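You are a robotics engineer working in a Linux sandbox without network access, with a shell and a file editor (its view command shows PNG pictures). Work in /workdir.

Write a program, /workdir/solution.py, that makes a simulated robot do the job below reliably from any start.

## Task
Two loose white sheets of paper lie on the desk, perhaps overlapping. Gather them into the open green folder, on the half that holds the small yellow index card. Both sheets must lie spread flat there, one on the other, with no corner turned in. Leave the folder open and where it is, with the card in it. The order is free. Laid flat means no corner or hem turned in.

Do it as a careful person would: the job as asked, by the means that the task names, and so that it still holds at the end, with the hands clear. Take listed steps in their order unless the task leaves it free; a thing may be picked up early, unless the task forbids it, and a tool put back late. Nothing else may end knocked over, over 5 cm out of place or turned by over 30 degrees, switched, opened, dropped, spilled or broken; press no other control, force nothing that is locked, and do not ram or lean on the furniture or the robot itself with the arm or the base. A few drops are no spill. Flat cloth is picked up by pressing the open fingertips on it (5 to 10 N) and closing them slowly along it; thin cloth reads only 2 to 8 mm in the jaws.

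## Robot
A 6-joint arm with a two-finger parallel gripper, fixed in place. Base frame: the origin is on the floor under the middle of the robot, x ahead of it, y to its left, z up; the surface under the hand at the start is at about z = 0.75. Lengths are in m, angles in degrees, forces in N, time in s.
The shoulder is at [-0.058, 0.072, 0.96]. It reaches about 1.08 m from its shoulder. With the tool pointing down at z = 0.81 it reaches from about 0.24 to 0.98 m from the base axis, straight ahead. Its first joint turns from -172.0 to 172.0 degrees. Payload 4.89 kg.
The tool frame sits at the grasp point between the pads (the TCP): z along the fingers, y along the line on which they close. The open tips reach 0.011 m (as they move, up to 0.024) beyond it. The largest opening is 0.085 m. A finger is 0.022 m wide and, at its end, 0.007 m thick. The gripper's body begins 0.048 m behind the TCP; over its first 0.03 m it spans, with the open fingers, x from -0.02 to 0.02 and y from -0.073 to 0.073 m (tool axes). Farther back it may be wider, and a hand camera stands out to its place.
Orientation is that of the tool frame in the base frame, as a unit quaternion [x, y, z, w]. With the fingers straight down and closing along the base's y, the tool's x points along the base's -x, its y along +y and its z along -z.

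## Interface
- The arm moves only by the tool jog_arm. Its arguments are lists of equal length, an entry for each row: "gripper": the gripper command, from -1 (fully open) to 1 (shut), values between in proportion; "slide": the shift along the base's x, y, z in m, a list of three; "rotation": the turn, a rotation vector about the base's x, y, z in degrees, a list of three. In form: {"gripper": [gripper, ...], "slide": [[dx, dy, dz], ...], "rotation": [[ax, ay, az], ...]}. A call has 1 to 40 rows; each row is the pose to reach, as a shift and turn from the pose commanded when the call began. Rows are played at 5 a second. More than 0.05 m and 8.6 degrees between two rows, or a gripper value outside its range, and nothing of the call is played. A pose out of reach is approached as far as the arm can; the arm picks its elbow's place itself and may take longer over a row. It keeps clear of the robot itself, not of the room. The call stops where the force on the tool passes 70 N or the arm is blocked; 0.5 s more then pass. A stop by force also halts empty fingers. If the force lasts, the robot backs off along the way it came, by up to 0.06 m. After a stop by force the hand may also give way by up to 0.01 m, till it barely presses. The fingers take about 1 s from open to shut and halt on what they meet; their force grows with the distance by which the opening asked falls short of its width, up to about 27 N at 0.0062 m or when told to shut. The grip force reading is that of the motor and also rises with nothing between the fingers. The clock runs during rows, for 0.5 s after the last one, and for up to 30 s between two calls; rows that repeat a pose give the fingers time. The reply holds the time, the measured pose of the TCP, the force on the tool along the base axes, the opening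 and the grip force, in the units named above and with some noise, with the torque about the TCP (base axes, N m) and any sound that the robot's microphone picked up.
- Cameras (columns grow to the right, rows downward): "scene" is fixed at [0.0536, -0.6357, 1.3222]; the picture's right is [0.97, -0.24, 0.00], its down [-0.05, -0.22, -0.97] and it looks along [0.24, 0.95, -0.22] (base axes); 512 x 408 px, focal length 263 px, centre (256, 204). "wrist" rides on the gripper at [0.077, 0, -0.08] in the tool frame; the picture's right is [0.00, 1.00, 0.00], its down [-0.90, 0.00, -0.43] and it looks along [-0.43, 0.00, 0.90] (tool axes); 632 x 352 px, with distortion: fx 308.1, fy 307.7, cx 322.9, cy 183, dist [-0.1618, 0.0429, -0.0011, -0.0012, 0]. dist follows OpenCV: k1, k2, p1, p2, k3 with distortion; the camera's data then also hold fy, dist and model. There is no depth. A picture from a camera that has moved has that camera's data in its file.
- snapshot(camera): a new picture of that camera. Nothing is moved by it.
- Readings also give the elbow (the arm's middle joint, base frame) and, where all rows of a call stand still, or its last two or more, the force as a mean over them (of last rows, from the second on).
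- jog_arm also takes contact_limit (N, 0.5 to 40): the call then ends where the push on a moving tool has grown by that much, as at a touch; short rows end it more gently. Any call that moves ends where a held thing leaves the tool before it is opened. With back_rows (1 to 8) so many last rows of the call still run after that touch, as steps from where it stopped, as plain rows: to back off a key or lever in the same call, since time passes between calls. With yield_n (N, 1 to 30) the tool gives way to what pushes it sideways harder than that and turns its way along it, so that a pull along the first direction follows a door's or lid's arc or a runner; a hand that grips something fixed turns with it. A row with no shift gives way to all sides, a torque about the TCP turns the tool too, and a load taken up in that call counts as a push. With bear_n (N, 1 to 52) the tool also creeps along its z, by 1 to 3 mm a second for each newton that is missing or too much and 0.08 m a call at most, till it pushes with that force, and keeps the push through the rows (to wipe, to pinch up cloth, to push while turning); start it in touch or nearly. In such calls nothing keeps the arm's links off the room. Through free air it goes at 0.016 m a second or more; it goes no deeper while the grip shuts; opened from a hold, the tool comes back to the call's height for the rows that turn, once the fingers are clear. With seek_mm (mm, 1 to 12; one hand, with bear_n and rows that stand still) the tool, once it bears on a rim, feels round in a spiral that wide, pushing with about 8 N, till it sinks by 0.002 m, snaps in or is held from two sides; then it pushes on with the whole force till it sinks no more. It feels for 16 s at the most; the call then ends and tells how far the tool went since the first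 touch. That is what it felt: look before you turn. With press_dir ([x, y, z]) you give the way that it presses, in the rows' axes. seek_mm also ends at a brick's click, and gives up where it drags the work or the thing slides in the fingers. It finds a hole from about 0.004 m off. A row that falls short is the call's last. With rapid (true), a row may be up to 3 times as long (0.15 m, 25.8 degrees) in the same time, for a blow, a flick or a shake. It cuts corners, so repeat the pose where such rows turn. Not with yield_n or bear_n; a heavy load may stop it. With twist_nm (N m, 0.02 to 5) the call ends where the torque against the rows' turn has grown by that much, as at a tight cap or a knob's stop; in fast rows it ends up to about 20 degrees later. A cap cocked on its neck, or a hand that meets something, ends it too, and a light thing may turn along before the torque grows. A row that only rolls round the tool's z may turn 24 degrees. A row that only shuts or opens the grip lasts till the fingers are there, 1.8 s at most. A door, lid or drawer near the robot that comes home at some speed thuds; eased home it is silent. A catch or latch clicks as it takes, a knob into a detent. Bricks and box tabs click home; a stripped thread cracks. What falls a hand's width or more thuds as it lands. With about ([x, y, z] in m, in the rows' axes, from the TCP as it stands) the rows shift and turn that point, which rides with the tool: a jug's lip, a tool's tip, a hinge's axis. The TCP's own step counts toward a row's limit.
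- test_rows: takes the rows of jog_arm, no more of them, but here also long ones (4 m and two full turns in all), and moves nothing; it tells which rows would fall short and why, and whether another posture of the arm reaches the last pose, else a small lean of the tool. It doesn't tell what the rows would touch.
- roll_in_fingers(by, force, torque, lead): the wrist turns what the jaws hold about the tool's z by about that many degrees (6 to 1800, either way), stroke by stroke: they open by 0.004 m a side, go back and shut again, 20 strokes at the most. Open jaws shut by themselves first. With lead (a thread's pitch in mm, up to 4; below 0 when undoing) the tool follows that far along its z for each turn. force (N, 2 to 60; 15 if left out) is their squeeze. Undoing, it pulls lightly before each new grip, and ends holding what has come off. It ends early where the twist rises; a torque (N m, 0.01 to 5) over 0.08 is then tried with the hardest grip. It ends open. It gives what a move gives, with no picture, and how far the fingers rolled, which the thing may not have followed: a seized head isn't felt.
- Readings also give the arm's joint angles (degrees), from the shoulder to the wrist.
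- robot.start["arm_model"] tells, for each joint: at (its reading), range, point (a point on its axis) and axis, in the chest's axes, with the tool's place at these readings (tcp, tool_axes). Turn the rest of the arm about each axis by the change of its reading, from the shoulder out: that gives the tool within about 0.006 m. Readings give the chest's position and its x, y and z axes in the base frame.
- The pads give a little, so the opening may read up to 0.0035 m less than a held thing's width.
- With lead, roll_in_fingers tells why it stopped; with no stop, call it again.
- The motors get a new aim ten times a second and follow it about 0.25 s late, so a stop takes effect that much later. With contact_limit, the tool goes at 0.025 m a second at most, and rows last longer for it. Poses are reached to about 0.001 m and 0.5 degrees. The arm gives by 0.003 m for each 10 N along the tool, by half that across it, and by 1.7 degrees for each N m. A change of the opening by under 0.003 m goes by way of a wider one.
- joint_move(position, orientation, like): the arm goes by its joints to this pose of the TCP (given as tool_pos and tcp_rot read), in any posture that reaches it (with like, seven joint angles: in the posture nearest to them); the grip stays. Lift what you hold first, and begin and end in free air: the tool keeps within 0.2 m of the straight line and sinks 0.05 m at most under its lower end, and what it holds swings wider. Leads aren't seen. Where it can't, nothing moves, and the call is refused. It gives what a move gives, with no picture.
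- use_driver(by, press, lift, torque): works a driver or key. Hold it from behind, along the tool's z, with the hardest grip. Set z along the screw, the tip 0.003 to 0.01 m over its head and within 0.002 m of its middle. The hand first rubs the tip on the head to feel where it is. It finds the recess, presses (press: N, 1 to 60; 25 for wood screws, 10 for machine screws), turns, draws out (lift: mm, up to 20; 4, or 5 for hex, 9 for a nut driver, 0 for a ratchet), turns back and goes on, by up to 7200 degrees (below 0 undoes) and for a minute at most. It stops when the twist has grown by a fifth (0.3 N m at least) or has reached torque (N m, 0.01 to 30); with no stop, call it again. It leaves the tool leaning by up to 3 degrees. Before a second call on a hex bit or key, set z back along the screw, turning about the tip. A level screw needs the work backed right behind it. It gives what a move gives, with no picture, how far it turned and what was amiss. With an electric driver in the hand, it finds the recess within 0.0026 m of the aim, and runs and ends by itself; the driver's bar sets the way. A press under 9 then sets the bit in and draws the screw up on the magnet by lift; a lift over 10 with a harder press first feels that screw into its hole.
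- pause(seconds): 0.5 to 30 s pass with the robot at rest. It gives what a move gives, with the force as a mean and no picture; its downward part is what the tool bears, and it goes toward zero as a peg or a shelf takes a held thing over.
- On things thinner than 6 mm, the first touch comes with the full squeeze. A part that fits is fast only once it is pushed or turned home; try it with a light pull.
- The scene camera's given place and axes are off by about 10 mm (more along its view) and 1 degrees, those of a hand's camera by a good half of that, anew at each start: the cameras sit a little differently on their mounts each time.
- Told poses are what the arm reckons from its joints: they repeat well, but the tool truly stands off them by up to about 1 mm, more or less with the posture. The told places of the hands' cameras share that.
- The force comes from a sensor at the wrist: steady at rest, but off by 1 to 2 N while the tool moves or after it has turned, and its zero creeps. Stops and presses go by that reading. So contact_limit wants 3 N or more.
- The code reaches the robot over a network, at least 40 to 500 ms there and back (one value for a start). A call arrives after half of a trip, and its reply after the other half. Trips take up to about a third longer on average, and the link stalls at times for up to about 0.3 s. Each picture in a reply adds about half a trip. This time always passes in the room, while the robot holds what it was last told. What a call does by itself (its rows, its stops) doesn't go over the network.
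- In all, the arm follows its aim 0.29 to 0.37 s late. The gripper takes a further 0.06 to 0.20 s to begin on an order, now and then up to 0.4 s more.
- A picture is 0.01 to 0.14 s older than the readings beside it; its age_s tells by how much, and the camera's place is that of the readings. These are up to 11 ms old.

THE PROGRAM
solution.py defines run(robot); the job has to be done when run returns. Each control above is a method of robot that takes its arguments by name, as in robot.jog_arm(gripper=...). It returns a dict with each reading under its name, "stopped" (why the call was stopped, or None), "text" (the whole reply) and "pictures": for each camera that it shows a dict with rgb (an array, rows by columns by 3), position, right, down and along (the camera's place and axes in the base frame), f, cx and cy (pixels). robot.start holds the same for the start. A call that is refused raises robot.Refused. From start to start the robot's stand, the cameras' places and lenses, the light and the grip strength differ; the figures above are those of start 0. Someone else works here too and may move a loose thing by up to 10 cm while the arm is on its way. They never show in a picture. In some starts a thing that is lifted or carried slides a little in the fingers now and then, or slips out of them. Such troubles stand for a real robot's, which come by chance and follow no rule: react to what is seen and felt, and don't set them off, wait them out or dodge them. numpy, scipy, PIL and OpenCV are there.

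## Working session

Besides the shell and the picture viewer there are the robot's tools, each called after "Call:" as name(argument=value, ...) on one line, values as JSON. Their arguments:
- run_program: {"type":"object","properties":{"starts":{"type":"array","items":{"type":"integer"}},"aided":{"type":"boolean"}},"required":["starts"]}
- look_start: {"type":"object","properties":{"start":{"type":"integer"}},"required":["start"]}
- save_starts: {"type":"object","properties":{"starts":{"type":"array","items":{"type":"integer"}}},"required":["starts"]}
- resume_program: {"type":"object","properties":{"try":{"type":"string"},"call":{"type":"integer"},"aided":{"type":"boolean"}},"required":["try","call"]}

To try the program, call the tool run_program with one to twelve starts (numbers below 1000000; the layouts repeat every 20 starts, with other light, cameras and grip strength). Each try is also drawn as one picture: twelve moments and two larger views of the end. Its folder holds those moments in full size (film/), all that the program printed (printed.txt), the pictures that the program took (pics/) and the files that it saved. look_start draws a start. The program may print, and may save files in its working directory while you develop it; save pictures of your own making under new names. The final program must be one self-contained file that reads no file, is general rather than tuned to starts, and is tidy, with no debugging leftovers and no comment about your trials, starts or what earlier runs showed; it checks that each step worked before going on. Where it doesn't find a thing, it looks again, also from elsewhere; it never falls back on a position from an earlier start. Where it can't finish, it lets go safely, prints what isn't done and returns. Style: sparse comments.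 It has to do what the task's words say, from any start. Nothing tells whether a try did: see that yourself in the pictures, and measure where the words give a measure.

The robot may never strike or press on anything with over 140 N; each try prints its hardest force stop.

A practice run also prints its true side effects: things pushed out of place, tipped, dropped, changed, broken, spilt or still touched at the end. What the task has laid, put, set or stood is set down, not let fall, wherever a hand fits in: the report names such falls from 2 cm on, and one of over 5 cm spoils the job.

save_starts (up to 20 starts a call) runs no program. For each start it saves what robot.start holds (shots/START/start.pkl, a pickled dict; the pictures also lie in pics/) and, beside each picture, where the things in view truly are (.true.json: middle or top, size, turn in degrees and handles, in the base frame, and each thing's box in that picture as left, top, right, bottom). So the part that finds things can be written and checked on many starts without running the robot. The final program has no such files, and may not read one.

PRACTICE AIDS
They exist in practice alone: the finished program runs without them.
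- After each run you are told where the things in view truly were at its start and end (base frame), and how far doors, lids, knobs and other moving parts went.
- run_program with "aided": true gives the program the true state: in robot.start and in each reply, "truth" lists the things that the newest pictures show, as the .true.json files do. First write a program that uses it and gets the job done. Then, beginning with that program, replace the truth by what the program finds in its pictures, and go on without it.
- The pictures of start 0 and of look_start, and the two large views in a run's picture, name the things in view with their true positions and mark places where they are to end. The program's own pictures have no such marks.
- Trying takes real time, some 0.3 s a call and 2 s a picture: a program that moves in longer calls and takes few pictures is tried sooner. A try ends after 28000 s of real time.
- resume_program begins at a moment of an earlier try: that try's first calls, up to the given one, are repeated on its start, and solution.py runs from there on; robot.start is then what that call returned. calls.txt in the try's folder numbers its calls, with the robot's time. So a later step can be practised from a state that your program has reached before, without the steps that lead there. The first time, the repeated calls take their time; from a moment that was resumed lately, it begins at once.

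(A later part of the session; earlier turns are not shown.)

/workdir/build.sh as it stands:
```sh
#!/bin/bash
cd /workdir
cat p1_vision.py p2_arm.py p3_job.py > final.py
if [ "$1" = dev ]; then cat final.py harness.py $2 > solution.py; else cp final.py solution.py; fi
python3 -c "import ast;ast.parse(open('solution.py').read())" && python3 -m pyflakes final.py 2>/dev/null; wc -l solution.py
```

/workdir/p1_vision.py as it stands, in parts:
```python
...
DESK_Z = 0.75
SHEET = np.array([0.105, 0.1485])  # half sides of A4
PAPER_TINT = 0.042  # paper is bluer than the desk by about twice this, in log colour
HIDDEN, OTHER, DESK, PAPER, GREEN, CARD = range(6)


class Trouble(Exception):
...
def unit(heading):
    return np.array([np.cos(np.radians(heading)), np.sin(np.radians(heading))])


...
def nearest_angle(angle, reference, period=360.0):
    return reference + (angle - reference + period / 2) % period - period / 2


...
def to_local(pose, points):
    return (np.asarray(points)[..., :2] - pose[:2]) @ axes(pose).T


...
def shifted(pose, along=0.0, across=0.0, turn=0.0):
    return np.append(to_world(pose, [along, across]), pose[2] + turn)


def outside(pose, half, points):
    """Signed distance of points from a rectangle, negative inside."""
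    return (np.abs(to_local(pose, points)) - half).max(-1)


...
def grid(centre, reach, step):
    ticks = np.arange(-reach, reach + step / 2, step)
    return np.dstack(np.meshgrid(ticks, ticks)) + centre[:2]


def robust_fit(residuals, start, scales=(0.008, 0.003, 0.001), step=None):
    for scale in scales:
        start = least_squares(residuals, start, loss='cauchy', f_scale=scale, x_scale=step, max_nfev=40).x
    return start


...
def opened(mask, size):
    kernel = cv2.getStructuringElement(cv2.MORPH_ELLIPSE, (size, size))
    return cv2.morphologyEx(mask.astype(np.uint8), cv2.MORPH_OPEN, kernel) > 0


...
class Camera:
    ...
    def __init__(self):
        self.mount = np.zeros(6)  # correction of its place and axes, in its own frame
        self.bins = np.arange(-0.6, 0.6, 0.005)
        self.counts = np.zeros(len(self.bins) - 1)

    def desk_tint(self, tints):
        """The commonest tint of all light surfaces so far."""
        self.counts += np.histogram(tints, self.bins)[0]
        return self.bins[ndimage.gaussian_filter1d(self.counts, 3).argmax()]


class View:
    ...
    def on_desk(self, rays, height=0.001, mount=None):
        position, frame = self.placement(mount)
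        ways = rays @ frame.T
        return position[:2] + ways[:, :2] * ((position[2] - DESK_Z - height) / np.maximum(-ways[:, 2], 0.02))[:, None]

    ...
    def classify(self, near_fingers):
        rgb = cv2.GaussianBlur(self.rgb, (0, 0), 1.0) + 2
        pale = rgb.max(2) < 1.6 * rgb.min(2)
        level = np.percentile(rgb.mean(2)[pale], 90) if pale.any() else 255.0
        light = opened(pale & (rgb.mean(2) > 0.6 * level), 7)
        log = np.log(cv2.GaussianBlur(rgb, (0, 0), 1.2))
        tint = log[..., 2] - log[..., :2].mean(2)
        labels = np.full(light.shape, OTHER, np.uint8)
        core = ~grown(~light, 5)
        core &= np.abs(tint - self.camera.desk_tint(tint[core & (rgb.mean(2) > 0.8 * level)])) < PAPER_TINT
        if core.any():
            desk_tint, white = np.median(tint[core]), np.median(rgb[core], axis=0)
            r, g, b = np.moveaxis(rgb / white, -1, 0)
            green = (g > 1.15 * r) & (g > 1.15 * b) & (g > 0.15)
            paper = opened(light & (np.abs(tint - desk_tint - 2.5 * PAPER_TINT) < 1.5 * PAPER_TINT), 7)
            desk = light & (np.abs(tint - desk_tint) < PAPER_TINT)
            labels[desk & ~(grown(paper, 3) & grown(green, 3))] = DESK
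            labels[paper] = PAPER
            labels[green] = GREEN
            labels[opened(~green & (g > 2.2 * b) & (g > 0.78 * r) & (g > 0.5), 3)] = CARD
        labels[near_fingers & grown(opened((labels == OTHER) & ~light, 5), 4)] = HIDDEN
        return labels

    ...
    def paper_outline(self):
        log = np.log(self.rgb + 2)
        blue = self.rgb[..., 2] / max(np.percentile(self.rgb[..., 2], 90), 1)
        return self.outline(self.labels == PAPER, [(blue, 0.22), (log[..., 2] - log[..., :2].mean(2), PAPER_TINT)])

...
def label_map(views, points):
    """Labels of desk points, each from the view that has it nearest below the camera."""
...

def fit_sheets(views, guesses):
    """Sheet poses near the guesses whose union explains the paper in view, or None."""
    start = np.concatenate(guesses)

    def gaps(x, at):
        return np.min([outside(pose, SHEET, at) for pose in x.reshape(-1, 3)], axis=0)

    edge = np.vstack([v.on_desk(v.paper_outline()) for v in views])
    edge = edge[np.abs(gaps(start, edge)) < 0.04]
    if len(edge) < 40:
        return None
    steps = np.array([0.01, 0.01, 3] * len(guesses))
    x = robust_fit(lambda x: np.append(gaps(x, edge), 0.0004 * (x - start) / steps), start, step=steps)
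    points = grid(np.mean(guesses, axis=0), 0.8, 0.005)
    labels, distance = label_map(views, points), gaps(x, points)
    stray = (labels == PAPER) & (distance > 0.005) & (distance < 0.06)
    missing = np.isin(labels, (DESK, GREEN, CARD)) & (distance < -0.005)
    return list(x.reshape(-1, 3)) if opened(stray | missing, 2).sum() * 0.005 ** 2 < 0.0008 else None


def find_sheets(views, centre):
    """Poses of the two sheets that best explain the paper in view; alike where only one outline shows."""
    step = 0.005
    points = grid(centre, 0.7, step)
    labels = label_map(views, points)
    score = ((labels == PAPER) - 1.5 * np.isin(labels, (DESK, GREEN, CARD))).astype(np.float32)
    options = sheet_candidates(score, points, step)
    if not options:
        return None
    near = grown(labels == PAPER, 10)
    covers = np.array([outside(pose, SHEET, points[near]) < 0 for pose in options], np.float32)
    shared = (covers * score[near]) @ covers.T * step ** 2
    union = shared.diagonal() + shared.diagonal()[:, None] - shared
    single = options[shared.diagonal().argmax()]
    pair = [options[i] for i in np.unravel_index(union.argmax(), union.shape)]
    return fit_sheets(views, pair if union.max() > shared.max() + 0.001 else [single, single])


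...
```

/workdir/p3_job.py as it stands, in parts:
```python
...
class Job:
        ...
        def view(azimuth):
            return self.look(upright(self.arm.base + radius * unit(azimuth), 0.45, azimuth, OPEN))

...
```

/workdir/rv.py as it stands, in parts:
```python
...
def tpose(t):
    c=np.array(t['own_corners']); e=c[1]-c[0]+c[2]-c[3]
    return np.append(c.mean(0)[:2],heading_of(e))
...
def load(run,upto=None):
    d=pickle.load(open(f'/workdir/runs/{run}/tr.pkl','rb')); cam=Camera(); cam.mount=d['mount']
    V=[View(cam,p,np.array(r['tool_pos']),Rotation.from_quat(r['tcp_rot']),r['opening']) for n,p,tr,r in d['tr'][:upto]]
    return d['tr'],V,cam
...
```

View /workdir/pics/a.png

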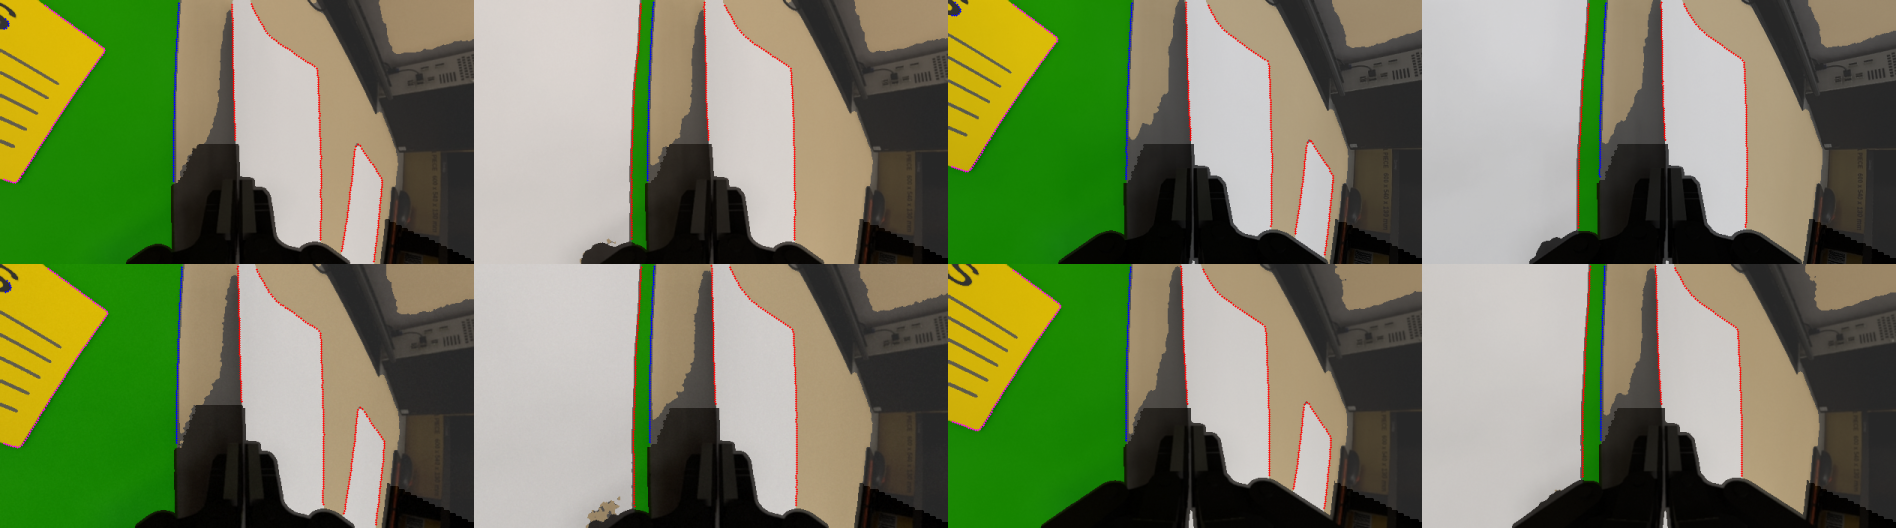

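View /workdir/pics/b.png

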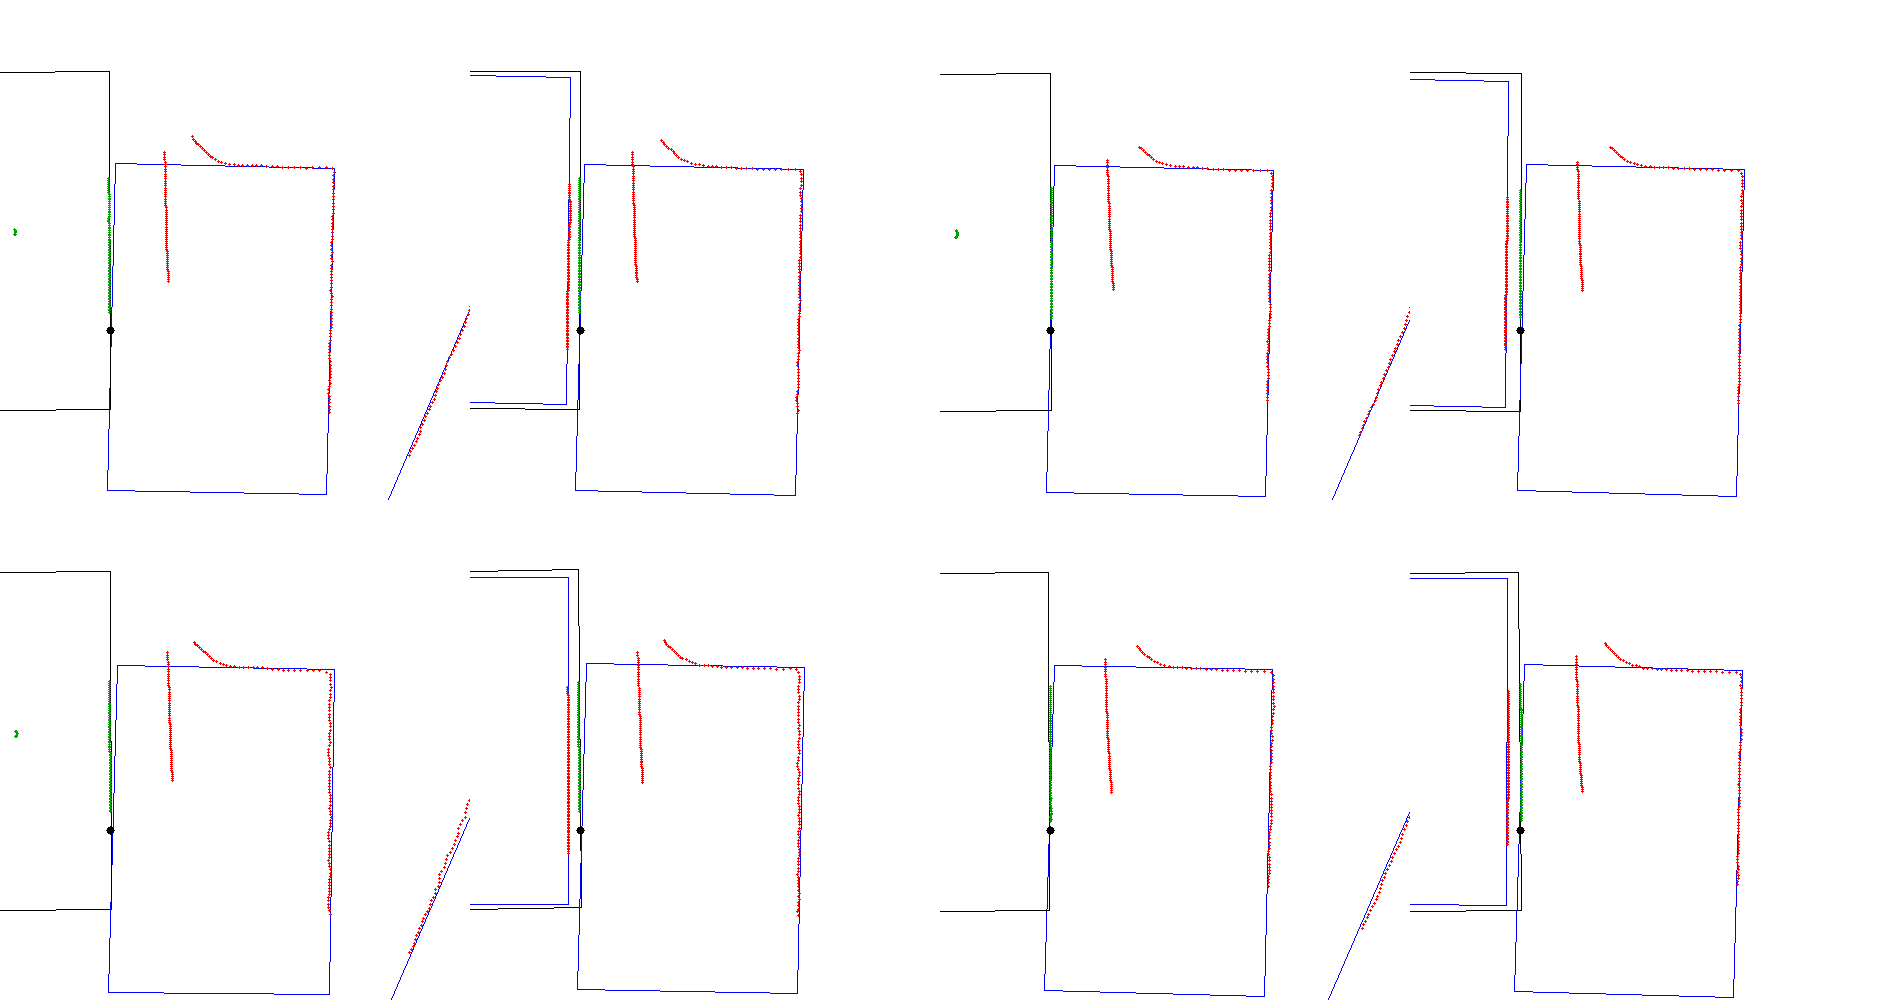

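```bash
cd /workdir && python3 - <<'E'
s=open('p1_vision.py').read()
s=s.replace('''        core &= np.abs(tint - self.camera.desk_tint(tint[core & (rgb.mean(2) > 0.8 * level)])) < PAPER_TINT
''','''        if self.position[2] > DESK_Z + 0.35:
            self.camera.note_tints(tint[core & (rgb.mean(2) > 0.8 * level)])
        core &= np.abs(tint - self.camera.desk_tint) < PAPER_TINT
''')
s=s.replace('''        self.bins = np.arange(-0.6, 0.6, 0.005)
        self.counts = np.zeros(len(self.bins) - 1)

    def desk_tint(self, tints):
        """The commonest tint of all light surfaces so far."""
        self.counts += np.histogram(tints, self.bins)[0]
        return self.bins[ndimage.gaussian_filter1d(self.counts, 3).argmax()]
''','''        self.desk_tint = 0.0
        self.counts = 0.0

    def note_tints(self, tints):
        """The desk has the commonest tint among the light surfaces in wide views."""
        counts, bins = np.histogram(tints, 240, (-0.6, 0.6))
        self.counts += counts
        self.desk_tint = bins[ndimage.gaussian_filter1d(self.counts, 3).argmax()]
''')
a=s.index("def fit_sheets"); b=s.index("def find_sheets")
s=s[:a]+'''def misfit(views, poses, half, margin, inside=(), around=()):
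    """The area that shows the given labels inside the rectangles or closely around them."""
    step = 0.005
    points = grid(np.mean(poses, axis=0), 0.8, step)
    labels = label_map(views, points)
    distance = np.min([outside(pose, half, points) for pose in poses], axis=0)
    wrong = np.isin(labels, inside) & (distance < -margin)
    wrong |= np.isin(labels, around) & (distance > margin) & (distance < 0.06)
    return opened(wrong, 2).sum() * step ** 2


def fit_sheets(views, guesses):
    """Sheet poses near the guesses whose union explains the paper in view, or None."""
    start = np.concatenate(guesses)

    def gaps(x, at):
        return np.min([outside(pose, SHEET, at) for pose in x.reshape(-1, 3)], axis=0)

    edge = np.vstack([v.on_desk(v.paper_outline()) for v in views])
    edge = edge[np.abs(gaps(start, edge)) < 0.04]
    if len(edge) < 40:
        return None
    steps = np.array([0.01, 0.01, 3] * len(guesses))
    x = robust_fit(lambda x: np.append(gaps(x, edge), 0.0004 * (x - start) / steps), start, step=steps)
    sheets = list(x.reshape(-1, 3))
    return sheets if misfit(views, sheets, SHEET, 0.005, BARE, [PAPER]) < 0.0008 else None


def fit_trailing_sheet(view, guess):
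    """Pose of a sheet with one long side lifted, from the part that still lies flat, or None."""
    edge = view.on_desk(view.paper_outline())
    edge = edge[(to_local(guess, edge)[:, 0] > 0.025) & (np.abs(outside(guess, SHEET, edge)) < 0.05)]
    if len(edge) < 40:
        return None
    pose = robust_fit(lambda p: outside(p, SHEET, edge), guess, (0.02, 0.004, 0.001), [0.01, 0.01, 3])
    on_side = np.abs(np.abs(to_local(pose, edge)) - SHEET) < 0.002
    return pose if on_side.sum(0).min() > 8 and on_side.any(1).mean() > 0.7 else None


'''+s[b:]
s=s.replace("np.isin(labels, (DESK, GREEN, CARD))","np.isin(labels, BARE)")
s=s.replace("HIDDEN, OTHER, DESK, PAPER, GREEN, CARD = range(6)\n","HIDDEN, OTHER, DESK, PAPER, GREEN, CARD = range(6)\nBARE = (DESK, GREEN, CARD)\n")
s=s.replace('''def outside(pose, half, points):''','''def relative(frame, pose):
    """The pose as a shift and turn of the frame."""
    return np.append(to_local(frame, pose), pose[2] - frame[2])


def outside(pose, half, points):''')
open('p1_vision.py','w').write(s)
E
./build.sh dev; cat > t3.py <<'E'
from rv import *
for run in ['007_start%d'%s for s in (0,1,3,4,6,7,8,9,10,11)]:
    TR,V,cam=load(run); out=''
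    for k,((num,p,tr,r),v) in enumerate(zip(TR,V)):
        if r['opening']>0.01: continue
        e=Rotation.from_quat(r['tcp_rot']).as_euler('ZXY',degrees=True); place=np.array([*r['tool_pos'][:2],e[0]+90])
        f=fit_trailing_sheet(v,shifted(place,0.097+0.012,-0.01,4)); t=[t for t in tr if t['name']=='open folder'][0]; T=np.array([*t['top'][:2],t['yaw']])
        S=[tpose(t) for t in TR[k+1][2] if t['name']=='sheet of paper']; i=int(np.argmin([np.linalg.norm(tpose(t)[:2]-place[:2]-.1*unit(place[2])) for t in tr if t['name']=='sheet of paper']))
        S[i][2]=nearest_angle(S[i][2],-19,180); sc=[1000,1000,1]
        out+=' held %s laid %s misfit %.5f'%((relative(place,f)*sc).round(1),(relative(T,S[i])*sc).round(1),misfit([v],[shifted(T,-.1275)],np.array([.245,.1535]),0.006,[DESK],[GREEN]))
    print(run,out)
E
python3 t3.py
```

```text
912 solution.py
007_start0  held [95.2  1.3 -1.1] laid [ 2.   1.2 -0.8] misfit 0.00000 held [93.6 -0.3 -0.9] laid [ 1.   0.1 -0.3] misfit 0.00000
007_start1  held [91.4 -1.5 -1.9] laid [ 0.7  2.6 -0.1] misfit 0.00000 held [90.7 -2.1 -1.1] laid [ 0.9  1.4 -0.2] misfit 0.00000
007_start3  held [92.6 -0.5 -1.2] laid [ 0.9 -0.2 -0.8] misfit 0.00000 held [91.6 -0.2 -0.7] laid [-0.5 -0.2 -0.5] misfit 0.00000
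007_start4  held [93.4 -0.9 -1.1] laid [-0.2 -0.9 -0.6] misfit 0.00000 held [94.3 -0.7 -1. ] laid [0.7 1.8 0.1] misfit 0.00000
007_start6  held [94.2 -1.5 -1.7] laid [ 4.2 -0.7 -0.8] misfit 0.00000 held [91.  -1.6 -1.2] laid [ 1.1 -0.1 -0.2] misfit 0.00000
007_start7  held [94.1 -2.3 -0.3] laid [ 2.1 -1.4 -0.5] misfit 0.00000 held [93.4 -0.8 -0.1] laid [ 2.  -0.4 -0.8] misfit 0.00000
007_start8  held [93.8 -0.1 -1.6] laid [ 2.7  1.4 -0.2] misfit 0.00000 held [92.   1.  -0.1] laid [ 1.1  1.4 -0.2] misfit 0.00000
007_start9  held [94.3  2.4 -1.4] laid [ 0.5  1.5 -0.6] misfit 0.00000 held [93.7 -0.2 -1.9] laid [ 1.3 -0.6 -0.5] misfit 0.00000
007_start10  held [91.7  0.6 -1.3] laid [ 0.6  1.3 -0.6] misfit 0.00000 held [91.   0.5 -1. ] laid [ 1.1  1.4 -0.5] misfit 0.00000
007_start11  held [94.5 -1.3 -1.4] laid [ 0.4  0.4 -0.6] misfit 0.00000 held [93.2 -2.3 -1.1] laid [-0.5 -1.7 -1.1] misfit 0.00000
```

Call:
save_starts(starts=[20,21,22,23,24,25,26,27,28,29,30,31,32,33,34,35,36,37,38,39])

```text
shots/20: start.pkl, pics/000_scene.true.json, pics/000_wrist.true.json
shots/21: start.pkl, pics/000_scene.true.json, pics/000_wrist.true.json
shots/22: start.pkl, pics/000_scene.true.json, pics/000_wrist.true.json
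shots/23: start.pkl, pics/000_scene.true.json, pics/000_wrist.true.json
shots/24: start.pkl, pics/000_scene.true.json, pics/000_wrist.true.json
shots/25: start.pkl, pics/000_scene.true.json, pics/000_wrist.true.json
shots/26: start.pkl, pics/000_scene.true.json, pics/000_wrist.true.json
shots/27: start.pkl, pics/000_scene.true.json, pics/000_wrist.true.json
shots/28: start.pkl, pics/000_scene.true.json, pics/000_wrist.true.json
shots/29: start.pkl, pics/000_scene.true.json, pics/000_wrist.true.json
shots/30: start.pkl, pics/000_scene.true.json, pics/000_wrist.true.json
shots/31: start.pkl, pics/000_scene.true.json, pics/000_wrist.true.json
shots/32: start.pkl, pics/000_scene.true.json, pics/000_wrist.true.json
shots/33: start.pkl, pics/000_scene.true.json, pics/000_wrist.true.json
shots/34: start.pkl, pics/000_scene.true.json, pics/000_wrist.true.json
shots/35: start.pkl, pics/000_scene.true.json, pics/000_wrist.true.json
shots/36: start.pkl, pics/000_scene.true.json, pics/000_wrist.true.json
shots/37: start.pkl, pics/000_scene.true.json, pics/000_wrist.true.json
shots/38: start.pkl, pics/000_scene.true.json, pics/000_wrist.true.json
shots/39: start.pkl, pics/000_scene.true.json, pics/000_wrist.true.json
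```

```bash
cd /workdir && cat p1_vision.py
```

```text
"""Gather two loose sheets into the open folder, on the half that holds the index card.

Pinching creases paper, so each sheet is slid over the desk's edge, taken by the overhang
and drawn onto the folder with that edge lifted. A flat thing's pose is (x, y, heading);
a sheet's heading runs along its short side, the folder's from its spine towards the card.
"""
from contextlib import suppress

import cv2
import numpy as np
from scipy import ndimage
from scipy.optimize import least_squares
from scipy.spatial.transform import Rotation

DESK_Z = 0.75
SHEET = np.array([0.105, 0.1485])  # half sides of A4
PAPER_TINT = 0.042  # paper is bluer than the desk by about twice this, in log colour
HIDDEN, OTHER, DESK, PAPER, GREEN, CARD = range(6)
BARE = (DESK, GREEN, CARD)


class Trouble(Exception):
    """A step did not work; the desk has to be looked at afresh."""


# ---------- plane geometry ----------

def unit(heading):
    return np.array([np.cos(np.radians(heading)), np.sin(np.radians(heading))])


def heading_of(vector):
    return np.degrees(np.arctan2(vector[1], vector[0]))


def nearest_angle(angle, reference, period=360.0):
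    return reference + (angle - reference + period / 2) % period - period / 2


def axes(pose):
    return np.array([unit(pose[2]), unit(pose[2] + 90)])


def to_local(pose, points):
    return (np.asarray(points)[..., :2] - pose[:2]) @ axes(pose).T


def to_world(pose, points):
    return np.asarray(points) @ axes(pose) + pose[:2]


def shifted(pose, along=0.0, across=0.0, turn=0.0):
    return np.append(to_world(pose, [along, across]), pose[2] + turn)


def relative(frame, pose):
    """The pose as a shift and turn of the frame."""
    return np.append(to_local(frame, pose), pose[2] - frame[2])


def outside(pose, half, points):
    """Signed distance of points from a rectangle, negative inside."""
    return (np.abs(to_local(pose, points)) - half).max(-1)


def corners(pose, half=SHEET):
    return to_world(pose, np.array([[1, 1], [-1, 1], [-1, -1], [1, -1]]) * half)


def apart(a, b):
    """How far the corners of a sheet at pose a are from those of one at pose b."""
    b = np.append(b[:2], nearest_angle(b[2], a[2], 180))
    return np.linalg.norm(corners(a) - corners(b), axis=1).max()


def grid(centre, reach, step):
    ticks = np.arange(-reach, reach + step / 2, step)
    return np.dstack(np.meshgrid(ticks, ticks)) + centre[:2]


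def robust_fit(residuals, start, scales=(0.008, 0.003, 0.001), step=None):
    for scale in scales:
        start = least_squares(residuals, start, loss='cauchy', f_scale=scale, x_scale=step, max_nfev=40).x
    return start


# ---------- pictures ----------

def opened(mask, size):
    kernel = cv2.getStructuringElement(cv2.MORPH_ELLIPSE, (size, size))
    return cv2.morphologyEx(mask.astype(np.uint8), cv2.MORPH_OPEN, kernel) > 0


def grown(mask, by):
    kernel = cv2.getStructuringElement(cv2.MORPH_ELLIPSE, (2 * by + 1, 2 * by + 1))
    return cv2.dilate(mask.astype(np.uint8), kernel) > 0


def sample(image, pixels):
    return ndimage.map_coordinates(image, [pixels[..., 1], pixels[..., 0]], order=1, mode='nearest')


class Camera:
    """What is learnt about the wrist camera from picture to picture."""

    def __init__(self):
        self.mount = np.zeros(6)  # correction of its place and axes, in its own frame
        self.desk_tint = 0.0
        self.counts = 0.0

    def note_tints(self, tints):
        """The desk has the commonest tint among the light surfaces in wide views."""
        counts, bins = np.histogram(tints, 240, (-0.6, 0.6))
        self.counts += counts
        self.desk_tint = bins[ndimage.gaussian_filter1d(self.counts, 3).argmax()]


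class View:
    """A wrist picture with its pixels sorted into desk, paper, folder and card."""

    def __init__(self, camera, picture, tool_pos, tool_rot, opening):
        self.camera = camera
        self.position = np.array(picture['position'], float)
        self.frame = np.array([picture[k] for k in ('right', 'down', 'along')], float).T
        self.lens = np.array([[picture['f'], 0, picture['cx']],
                              [0, picture.get('fy', picture['f']), picture['cy']], [0, 0, 1]])
        self.dist = np.array(picture.get('dist', np.zeros(5)), float)
        self.rgb = np.asarray(picture['rgb'], np.float32)
        self.labels = self.classify(self.finger_mask(tool_pos, tool_rot, opening))

    def rays(self, pixels):
        if not len(pixels):
            return np.zeros((0, 3))
        flat = cv2.undistortPointsIter(np.asarray(pixels, float).reshape(-1, 1, 2), self.lens, self.dist,
                                       None, None, (cv2.TERM_CRITERIA_COUNT, 20, 0))[:, 0]
        return np.column_stack([flat, np.ones(len(flat))])

    def placement(self, mount=None):
        mount = self.camera.mount if mount is None else mount
        return self.position + self.frame @ mount[:3], self.frame @ Rotation.from_rotvec(mount[3:]).as_matrix()

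    def on_desk(self, rays, height=0.001, mount=None):
        position, frame = self.placement(mount)
        ways = rays @ frame.T
        return position[:2] + ways[:, :2] * ((position[2] - DESK_Z - height) / np.maximum(-ways[:, 2], 0.02))[:, None]

    def labels_at(self, points):
        position, frame = self.placement()
        seen = (np.insert(points, 2, DESK_Z, axis=-1) - position) @ frame
        x, y = np.moveaxis(seen[..., :2] / np.maximum(seen[..., 2:], 1e-3), -1, 0)
        k1, k2, p1, p2, k3 = self.dist
        r2 = np.minimum(x * x + y * y, 4.0)
        gain = 1 + r2 * (k1 + r2 * (k2 + r2 * k3))
        col = self.lens[0, 0] * (x * gain + 2 * p1 * x * y + p2 * (r2 + 2 * x * x)) + self.lens[0, 2]
        row = self.lens[1, 1] * (y * gain + 2 * p2 * x * y + p1 * (r2 + 2 * y * y)) + self.lens[1, 2]
        found = ndimage.map_coordinates(self.labels, [row, col], order=0, cval=HIDDEN)
        return np.where(r2 < 3.0, found, HIDDEN)

    def finger_mask(self, tool_pos, tool_rot, opening):
        rows, cols = self.rgb.shape[:2]
        pixels = np.dstack(np.meshgrid(np.arange(0, cols, 4), np.arange(0, rows, 4))) + 1.5
        ways = tool_rot.inv().apply(self.rays(pixels.reshape(-1, 2)) @ self.frame.T)
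        origin = tool_rot.inv().apply(self.position - tool_pos)
        hit = np.zeros(len(ways), bool)
        for side in (-0.018, -0.006, 0.006, 0.018):
            _, y, z = (origin + ways * ((side - origin[0]) / np.minimum(ways[:, 0], -1e-3))[:, None]).T
            out = np.abs(y) - opening / 2
            hit |= (z < 0.036 - 0.15 * opening) & (out > -0.007) & (out < 0.026 + np.maximum(-z, 0))
        return cv2.resize(hit.reshape(pixels.shape[:2]).astype(np.uint8), (cols, rows)) > 0

    def classify(self, near_fingers):
        rgb = cv2.GaussianBlur(self.rgb, (0, 0), 1.0) + 2
        pale = rgb.max(2) < 1.6 * rgb.min(2)
        level = np.percentile(rgb.mean(2)[pale], 90) if pale.any() else 255.0
        light = opened(pale & (rgb.mean(2) > 0.6 * level), 7)
        log = np.log(cv2.GaussianBlur(rgb, (0, 0), 1.2))
        tint = log[..., 2] - log[..., :2].mean(2)
        labels = np.full(light.shape, OTHER, np.uint8)
        core = ~grown(~light, 5)
        if self.position[2] > DESK_Z + 0.35:
            self.camera.note_tints(tint[core & (rgb.mean(2) > 0.8 * level)])
        core &= np.abs(tint - self.camera.desk_tint) < PAPER_TINT
        if core.any():
            desk_tint, white = np.median(tint[core]), np.median(rgb[core], axis=0)
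            r, g, b = np.moveaxis(rgb / white, -1, 0)
            green = (g > 1.15 * r) & (g > 1.15 * b) & (g > 0.15)
            paper = opened(light & (np.abs(tint - desk_tint - 2.5 * PAPER_TINT) < 1.5 * PAPER_TINT), 7)
            desk = light & (np.abs(tint - desk_tint) < PAPER_TINT)
            labels[desk & ~(grown(paper, 3) & grown(green, 3))] = DESK
            labels[paper] = PAPER
            labels[green] = GREEN
            labels[opened(~green & (g > 2.2 * b) & (g > 0.78 * r) & (g > 0.5), 3)] = CARD
        labels[near_fingers & grown(opened((labels == OTHER) & ~light, 5), 4)] = HIDDEN
        return labels

    def outline(self, mask, channels, beside=None):
        """Rays to the sub-pixel outline of a mask; each point uses the first channel with a clear step."""
        contours = cv2.findContours(mask.astype(np.uint8), cv2.RETR_EXTERNAL, cv2.CHAIN_APPROX_NONE)[0]
        contours = [c[:, 0].astype(float) for c in contours if len(c) > 60]
        if not contours:
            return np.zeros((0, 3))
        points = np.vstack([ndimage.uniform_filter1d(c, 5, axis=0, mode='wrap')[::3] for c in contours])
        along = np.vstack([(np.roll(c, -6, 0) - np.roll(c, 6, 0))[::3] for c in contours])
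        along /= np.linalg.norm(along, axis=1, keepdims=True) + 1e-9
        out = along[:, ::-1] * [-1, 1]
        rows, cols = mask.shape
        beyond = points + 6 * out
        keep = (beyond > 1).all(1) & (beyond < [cols - 2, rows - 2]).all(1)
        keep &= sample(grown(self.labels == HIDDEN, 3).astype(np.float32), points) == 0
        if beside is not None:
            keep &= sample(beside.astype(np.float32), beyond) > 0.5
        steps = np.arange(-5, 7.1, 0.5)
        pixels = (points[:, None, None] + out[:, None, None] * steps[:, None, None]
                  + along[:, None, None] * np.arange(-3, 4)[:, None])
        offset = np.full(len(points), np.nan)
        for image, least in channels:
            profile = sample(image, pixels).mean(2)
            peak = profile[:, :11].argmax(1)
            high = np.sort(profile[:, :11], 1)[:, -4:].mean(1)
            low = np.sort(profile[:, 11:], 1)[:, :4].mean(1)
            share = np.clip(((profile.T - low) / np.maximum(high - low, 1e-6) - 0.25) / 0.5, 0, 1).T
            share[np.arange(len(steps)) < peak[:, None]] = 1
            clear = np.isnan(offset) & (high - low > least)
            offset[clear] = (steps[0] + 0.5 * (np.minimum.accumulate(share, 1).sum(1) - 0.5))[clear]
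        keep &= ~np.isnan(offset)
        return self.rays((points + out * offset[:, None])[keep])

    def paper_outline(self):
        log = np.log(self.rgb + 2)
        blue = self.rgb[..., 2] / max(np.percentile(self.rgb[..., 2], 90), 1)
        return self.outline(self.labels == PAPER, [(blue, 0.22), (log[..., 2] - log[..., :2].mean(2), PAPER_TINT)])

    def folder_outline(self):
        r, g, b = np.moveaxis(self.rgb, -1, 0)
        mask = cv2.morphologyEx((self.labels >= GREEN).astype(np.uint8), cv2.MORPH_CLOSE, np.ones((5, 5)))
        return self.outline(mask, [(g - (r + b) / 2, 20)], beside=~grown(self.labels >= PAPER, 1))

    def card_outline(self):
        mask = ndimage.binary_fill_holes(self.labels == CARD)
        return self.outline(mask, [(self.rgb[..., 0] - self.rgb[..., 1], 20)], beside=self.labels == GREEN)

    def desk_outline(self):
        mask = grown(self.labels >= DESK, 2)
        mask = ~grown(~mask, 2)
        grey = self.rgb.mean(2)
        return self.outline(opened(mask, 15), [(grey / max(np.percentile(grey, 90), 1), 0.15)])


def label_map(views, points):
    """Labels of desk points, each from the view that has it nearest below the camera."""
    labels = np.full(points.shape[:-1], HIDDEN, np.uint8)
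    best = np.full(labels.shape, np.inf)
    for view in views:
        found = view.labels_at(points)
        rank = np.linalg.norm(points - view.position[:2], axis=-1) + 10 * (found == OTHER)
        better = (found != HIDDEN) & (rank < best)
        labels[better], best[better] = found[better], rank[better]
    return labels


# ---------- finding things ----------

def blobs(mask, points, least_area, step):
    """Bounding rectangles (pose, half sides) of the mask's blobs, long side first."""
    numbered, count = ndimage.label(mask)
    for number in 1 + np.flatnonzero(np.bincount(numbered.ravel())[1:] * step ** 2 > least_area):
        centre, size, angle = cv2.minAreaRect(points[numbered == number].astype(np.float32))
        yield np.array([*centre, angle + 90 * (size[1] > size[0])]), np.sort(size)[::-1] / 2


def find_folder(views, base):
    """Rough (pose, half sides) of the open folder and of the card in it, or None."""
    step = 0.004
    points = grid(base, 1.2, step)
    labels = label_map(views, points)
    green = ndimage.binary_closing(labels >= GREEN, iterations=5)
    for folder, half in blobs(opened(green, 5), points, 0.09, step):
        inside = outside(folder, half, points) < 0
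        if (labels[outside(folder, half + 0.01, points) < 0] == HIDDEN).mean() > 0.15 or green[inside].mean() < 0.6:
            continue
        for card in blobs(inside & ndimage.binary_closing(labels == CARD, iterations=2), points, 0.003, step):
            folder[2] += 180 * (to_local(folder, card[0])[0] < 0)
            return (folder, half), card
    return None


def fit_folder(view, guess, half):
    """Pose of the folder near the guess, or None where its outline isn't there."""
    points = view.on_desk(view.folder_outline())
    points = points[outside(guess, half, points) < 0.15]
    if len(points) < 80:
        return None
    pose = robust_fit(lambda p: outside(p, half, points), guess, (0.05, 0.01, 0.003, 0.001), [0.01, 0.01, 3])
    local = np.abs(to_local(pose, points)) - half
    on_edge = (np.abs(local) < 0.003) & (local.max(1) < 0.003)[:, None]
    return pose if on_edge.sum(0).min() > 20 and on_edge.any(1).mean() > 0.5 else None


def calibrate(views, folder, card):
    """Camera correction, folder and card that make the views agree; None if they don't."""
    outlines = [(v, v.folder_outline(), v.card_outline()) for v in views]
    outlines = [(v, f[np.abs(outside(*folder, v.on_desk(f))) < 0.03], c[np.abs(outside(*card, v.on_desk(c))) < 0.03])
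                for v, f, c in outlines]

    def gaps(x):
        return np.concatenate([g for v, f, c in outlines for g in (
            outside(x[6:9], x[9:11], v.on_desk(f, 0.001, x[:6])),
            outside(x[11:14], x[14:16], v.on_desk(c, 0.003, x[:6])))])

    step = np.array([0.005] * 3 + [0.009] * 3 + [0.01, 0.01, 3, 0.01, 0.01] * 2)
    x = robust_fit(lambda x: np.append(gaps(x), 0.0005 * x[:6] / step[:6]),
                   np.concatenate([np.zeros(6), *folder, *card]), step=step)
    if np.percentile(np.abs(gaps(x)), 75) > 0.0012 or (np.abs(x[:6]) > 4 * step[:6]).any():
        return None
    return x[:6], (x[6:9], x[9:11]), (x[11:14], x[14:16])


def fit_edge(views, base, guess):
    """The desk's edge near the guess, as its point nearest the base and the heading inward, or None."""
    points = np.vstack([v.on_desk(v.desk_outline(), 0.0) for v in views])
    points = points[np.abs(to_local(guess, points)[:, 0]) < 0.015] - base
    points = points[np.linalg.norm(points, axis=1) < 0.9]
    if len(points) < 40:
        return None
    start = [np.linalg.norm(guess[:2] - base), guess[2]]
    offset, heading = robust_fit(lambda p: points @ unit(p[1]) - p[0], start, (0.003, 0.001), [0.01, 1])
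    return np.append(base + offset * unit(heading), heading)


def find_front_edge(views, base):
    """The straight edge that has all of the desk behind it, seen from the base, or None."""
    points = np.vstack([v.on_desk(v.desk_outline(), 0.0) for v in views]) - base
    points = points[np.linalg.norm(points, axis=1) < 0.9]
    area = grid(base, 0.9, 0.02)
    parts = ndimage.label(opened(label_map(views, area) >= DESK, 5))[0]
    sizes = np.bincount(parts.ravel(), minlength=2)[1:]
    if sizes.max() < 100:
        return None
    surface = area[parts == 1 + sizes.argmax()] - base
    best, votes = None, 40
    for heading in np.arange(-180, 180, 1.0):
        depth, near = points @ unit(heading), np.percentile(surface @ unit(heading), 1)
        for offset in np.arange(near - 0.07, near + 0.01, 0.005) if near > 0.15 else ():
            count = (np.abs(depth - offset) < 0.006).sum()
            if count > votes:
                best, votes = np.append(base + offset * unit(heading), heading), count
    return None if best is None else fit_edge(views, base, best)


def sheet_candidates(score, points, step):
    """Poses at which a sheet fits well into the paper and along its outline."""
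    found = []
    window = grid(np.zeros(2), step * round(0.2 / step), step)
    for heading in np.arange(0, 180, 3.0):
        distance = outside(np.array([0, 0, heading]), SHEET, window)
        kernel = np.where(distance < 0, 1.0, -0.7 * (distance < 0.012)).astype(np.float32)
        fit = cv2.filter2D(score, -1, kernel, borderType=cv2.BORDER_CONSTANT)
        peaks = (fit == ndimage.maximum_filter(fit, 7)) & (fit * step ** 2 > 0.02)
        found += [(f, np.append(p, heading)) for f, p in zip(fit[peaks], points[peaks])]
    return [pose for _, pose in sorted(found, key=lambda item: -item[0])[:400]]


def misfit(views, poses, half, margin, inside=(), around=()):
    """The area that shows the given labels inside the rectangles or closely around them."""
    step = 0.005
    points = grid(np.mean(poses, axis=0), 0.8, step)
    labels = label_map(views, points)
    distance = np.min([outside(pose, half, points) for pose in poses], axis=0)
    wrong = np.isin(labels, inside) & (distance < -margin)
    wrong |= np.isin(labels, around) & (distance > margin) & (distance < 0.06)
    return opened(wrong, 2).sum() * step ** 2


def fit_sheets(views, guesses):
    """Sheet poses near the guesses whose union explains the paper in view, or None."""
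    start = np.concatenate(guesses)

    def gaps(x, at):
        return np.min([outside(pose, SHEET, at) for pose in x.reshape(-1, 3)], axis=0)

    edge = np.vstack([v.on_desk(v.paper_outline()) for v in views])
    edge = edge[np.abs(gaps(start, edge)) < 0.04]
    if len(edge) < 40:
        return None
    steps = np.array([0.01, 0.01, 3] * len(guesses))
    x = robust_fit(lambda x: np.append(gaps(x, edge), 0.0004 * (x - start) / steps), start, step=steps)
    sheets = list(x.reshape(-1, 3))
    return sheets if misfit(views, sheets, SHEET, 0.005, BARE, [PAPER]) < 0.0008 else None


def fit_trailing_sheet(view, guess):
    """Pose of a sheet with one long side lifted, from the part that still lies flat, or None."""
    edge = view.on_desk(view.paper_outline())
    edge = edge[(to_local(guess, edge)[:, 0] > 0.025) & (np.abs(outside(guess, SHEET, edge)) < 0.05)]
    if len(edge) < 40:
        return None
    pose = robust_fit(lambda p: outside(p, SHEET, edge), guess, (0.02, 0.004, 0.001), [0.01, 0.01, 3])
    on_side = np.abs(np.abs(to_local(pose, edge)) - SHEET) < 0.002
    return pose if on_side.sum(0).min() > 8 and on_side.any(1).mean() > 0.7 else None


def find_sheets(views, centre):
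    """Poses of the two sheets that best explain the paper in view; alike where only one outline shows."""
    step = 0.005
    points = grid(centre, 0.7, step)
    labels = label_map(views, points)
    score = ((labels == PAPER) - 1.5 * np.isin(labels, BARE)).astype(np.float32)
    options = sheet_candidates(score, points, step)
    if not options:
        return None
    near = grown(labels == PAPER, 10)
    covers = np.array([outside(pose, SHEET, points[near]) < 0 for pose in options], np.float32)
    shared = (covers * score[near]) @ covers.T * step ** 2
    union = shared.diagonal() + shared.diagonal()[:, None] - shared
    single = options[shared.diagonal().argmax()]
    pair = [options[i] for i in np.unravel_index(union.argmax(), union.shape)]
    return fit_sheets(views, pair if union.max() > shared.max() + 0.001 else [single, single])


def seen_share(views, pose):
    points = to_world(pose, grid(np.zeros(2), 0.95, 0.1).reshape(-1, 2) * SHEET)
    return (label_map(views, points) == PAPER).mean()
```

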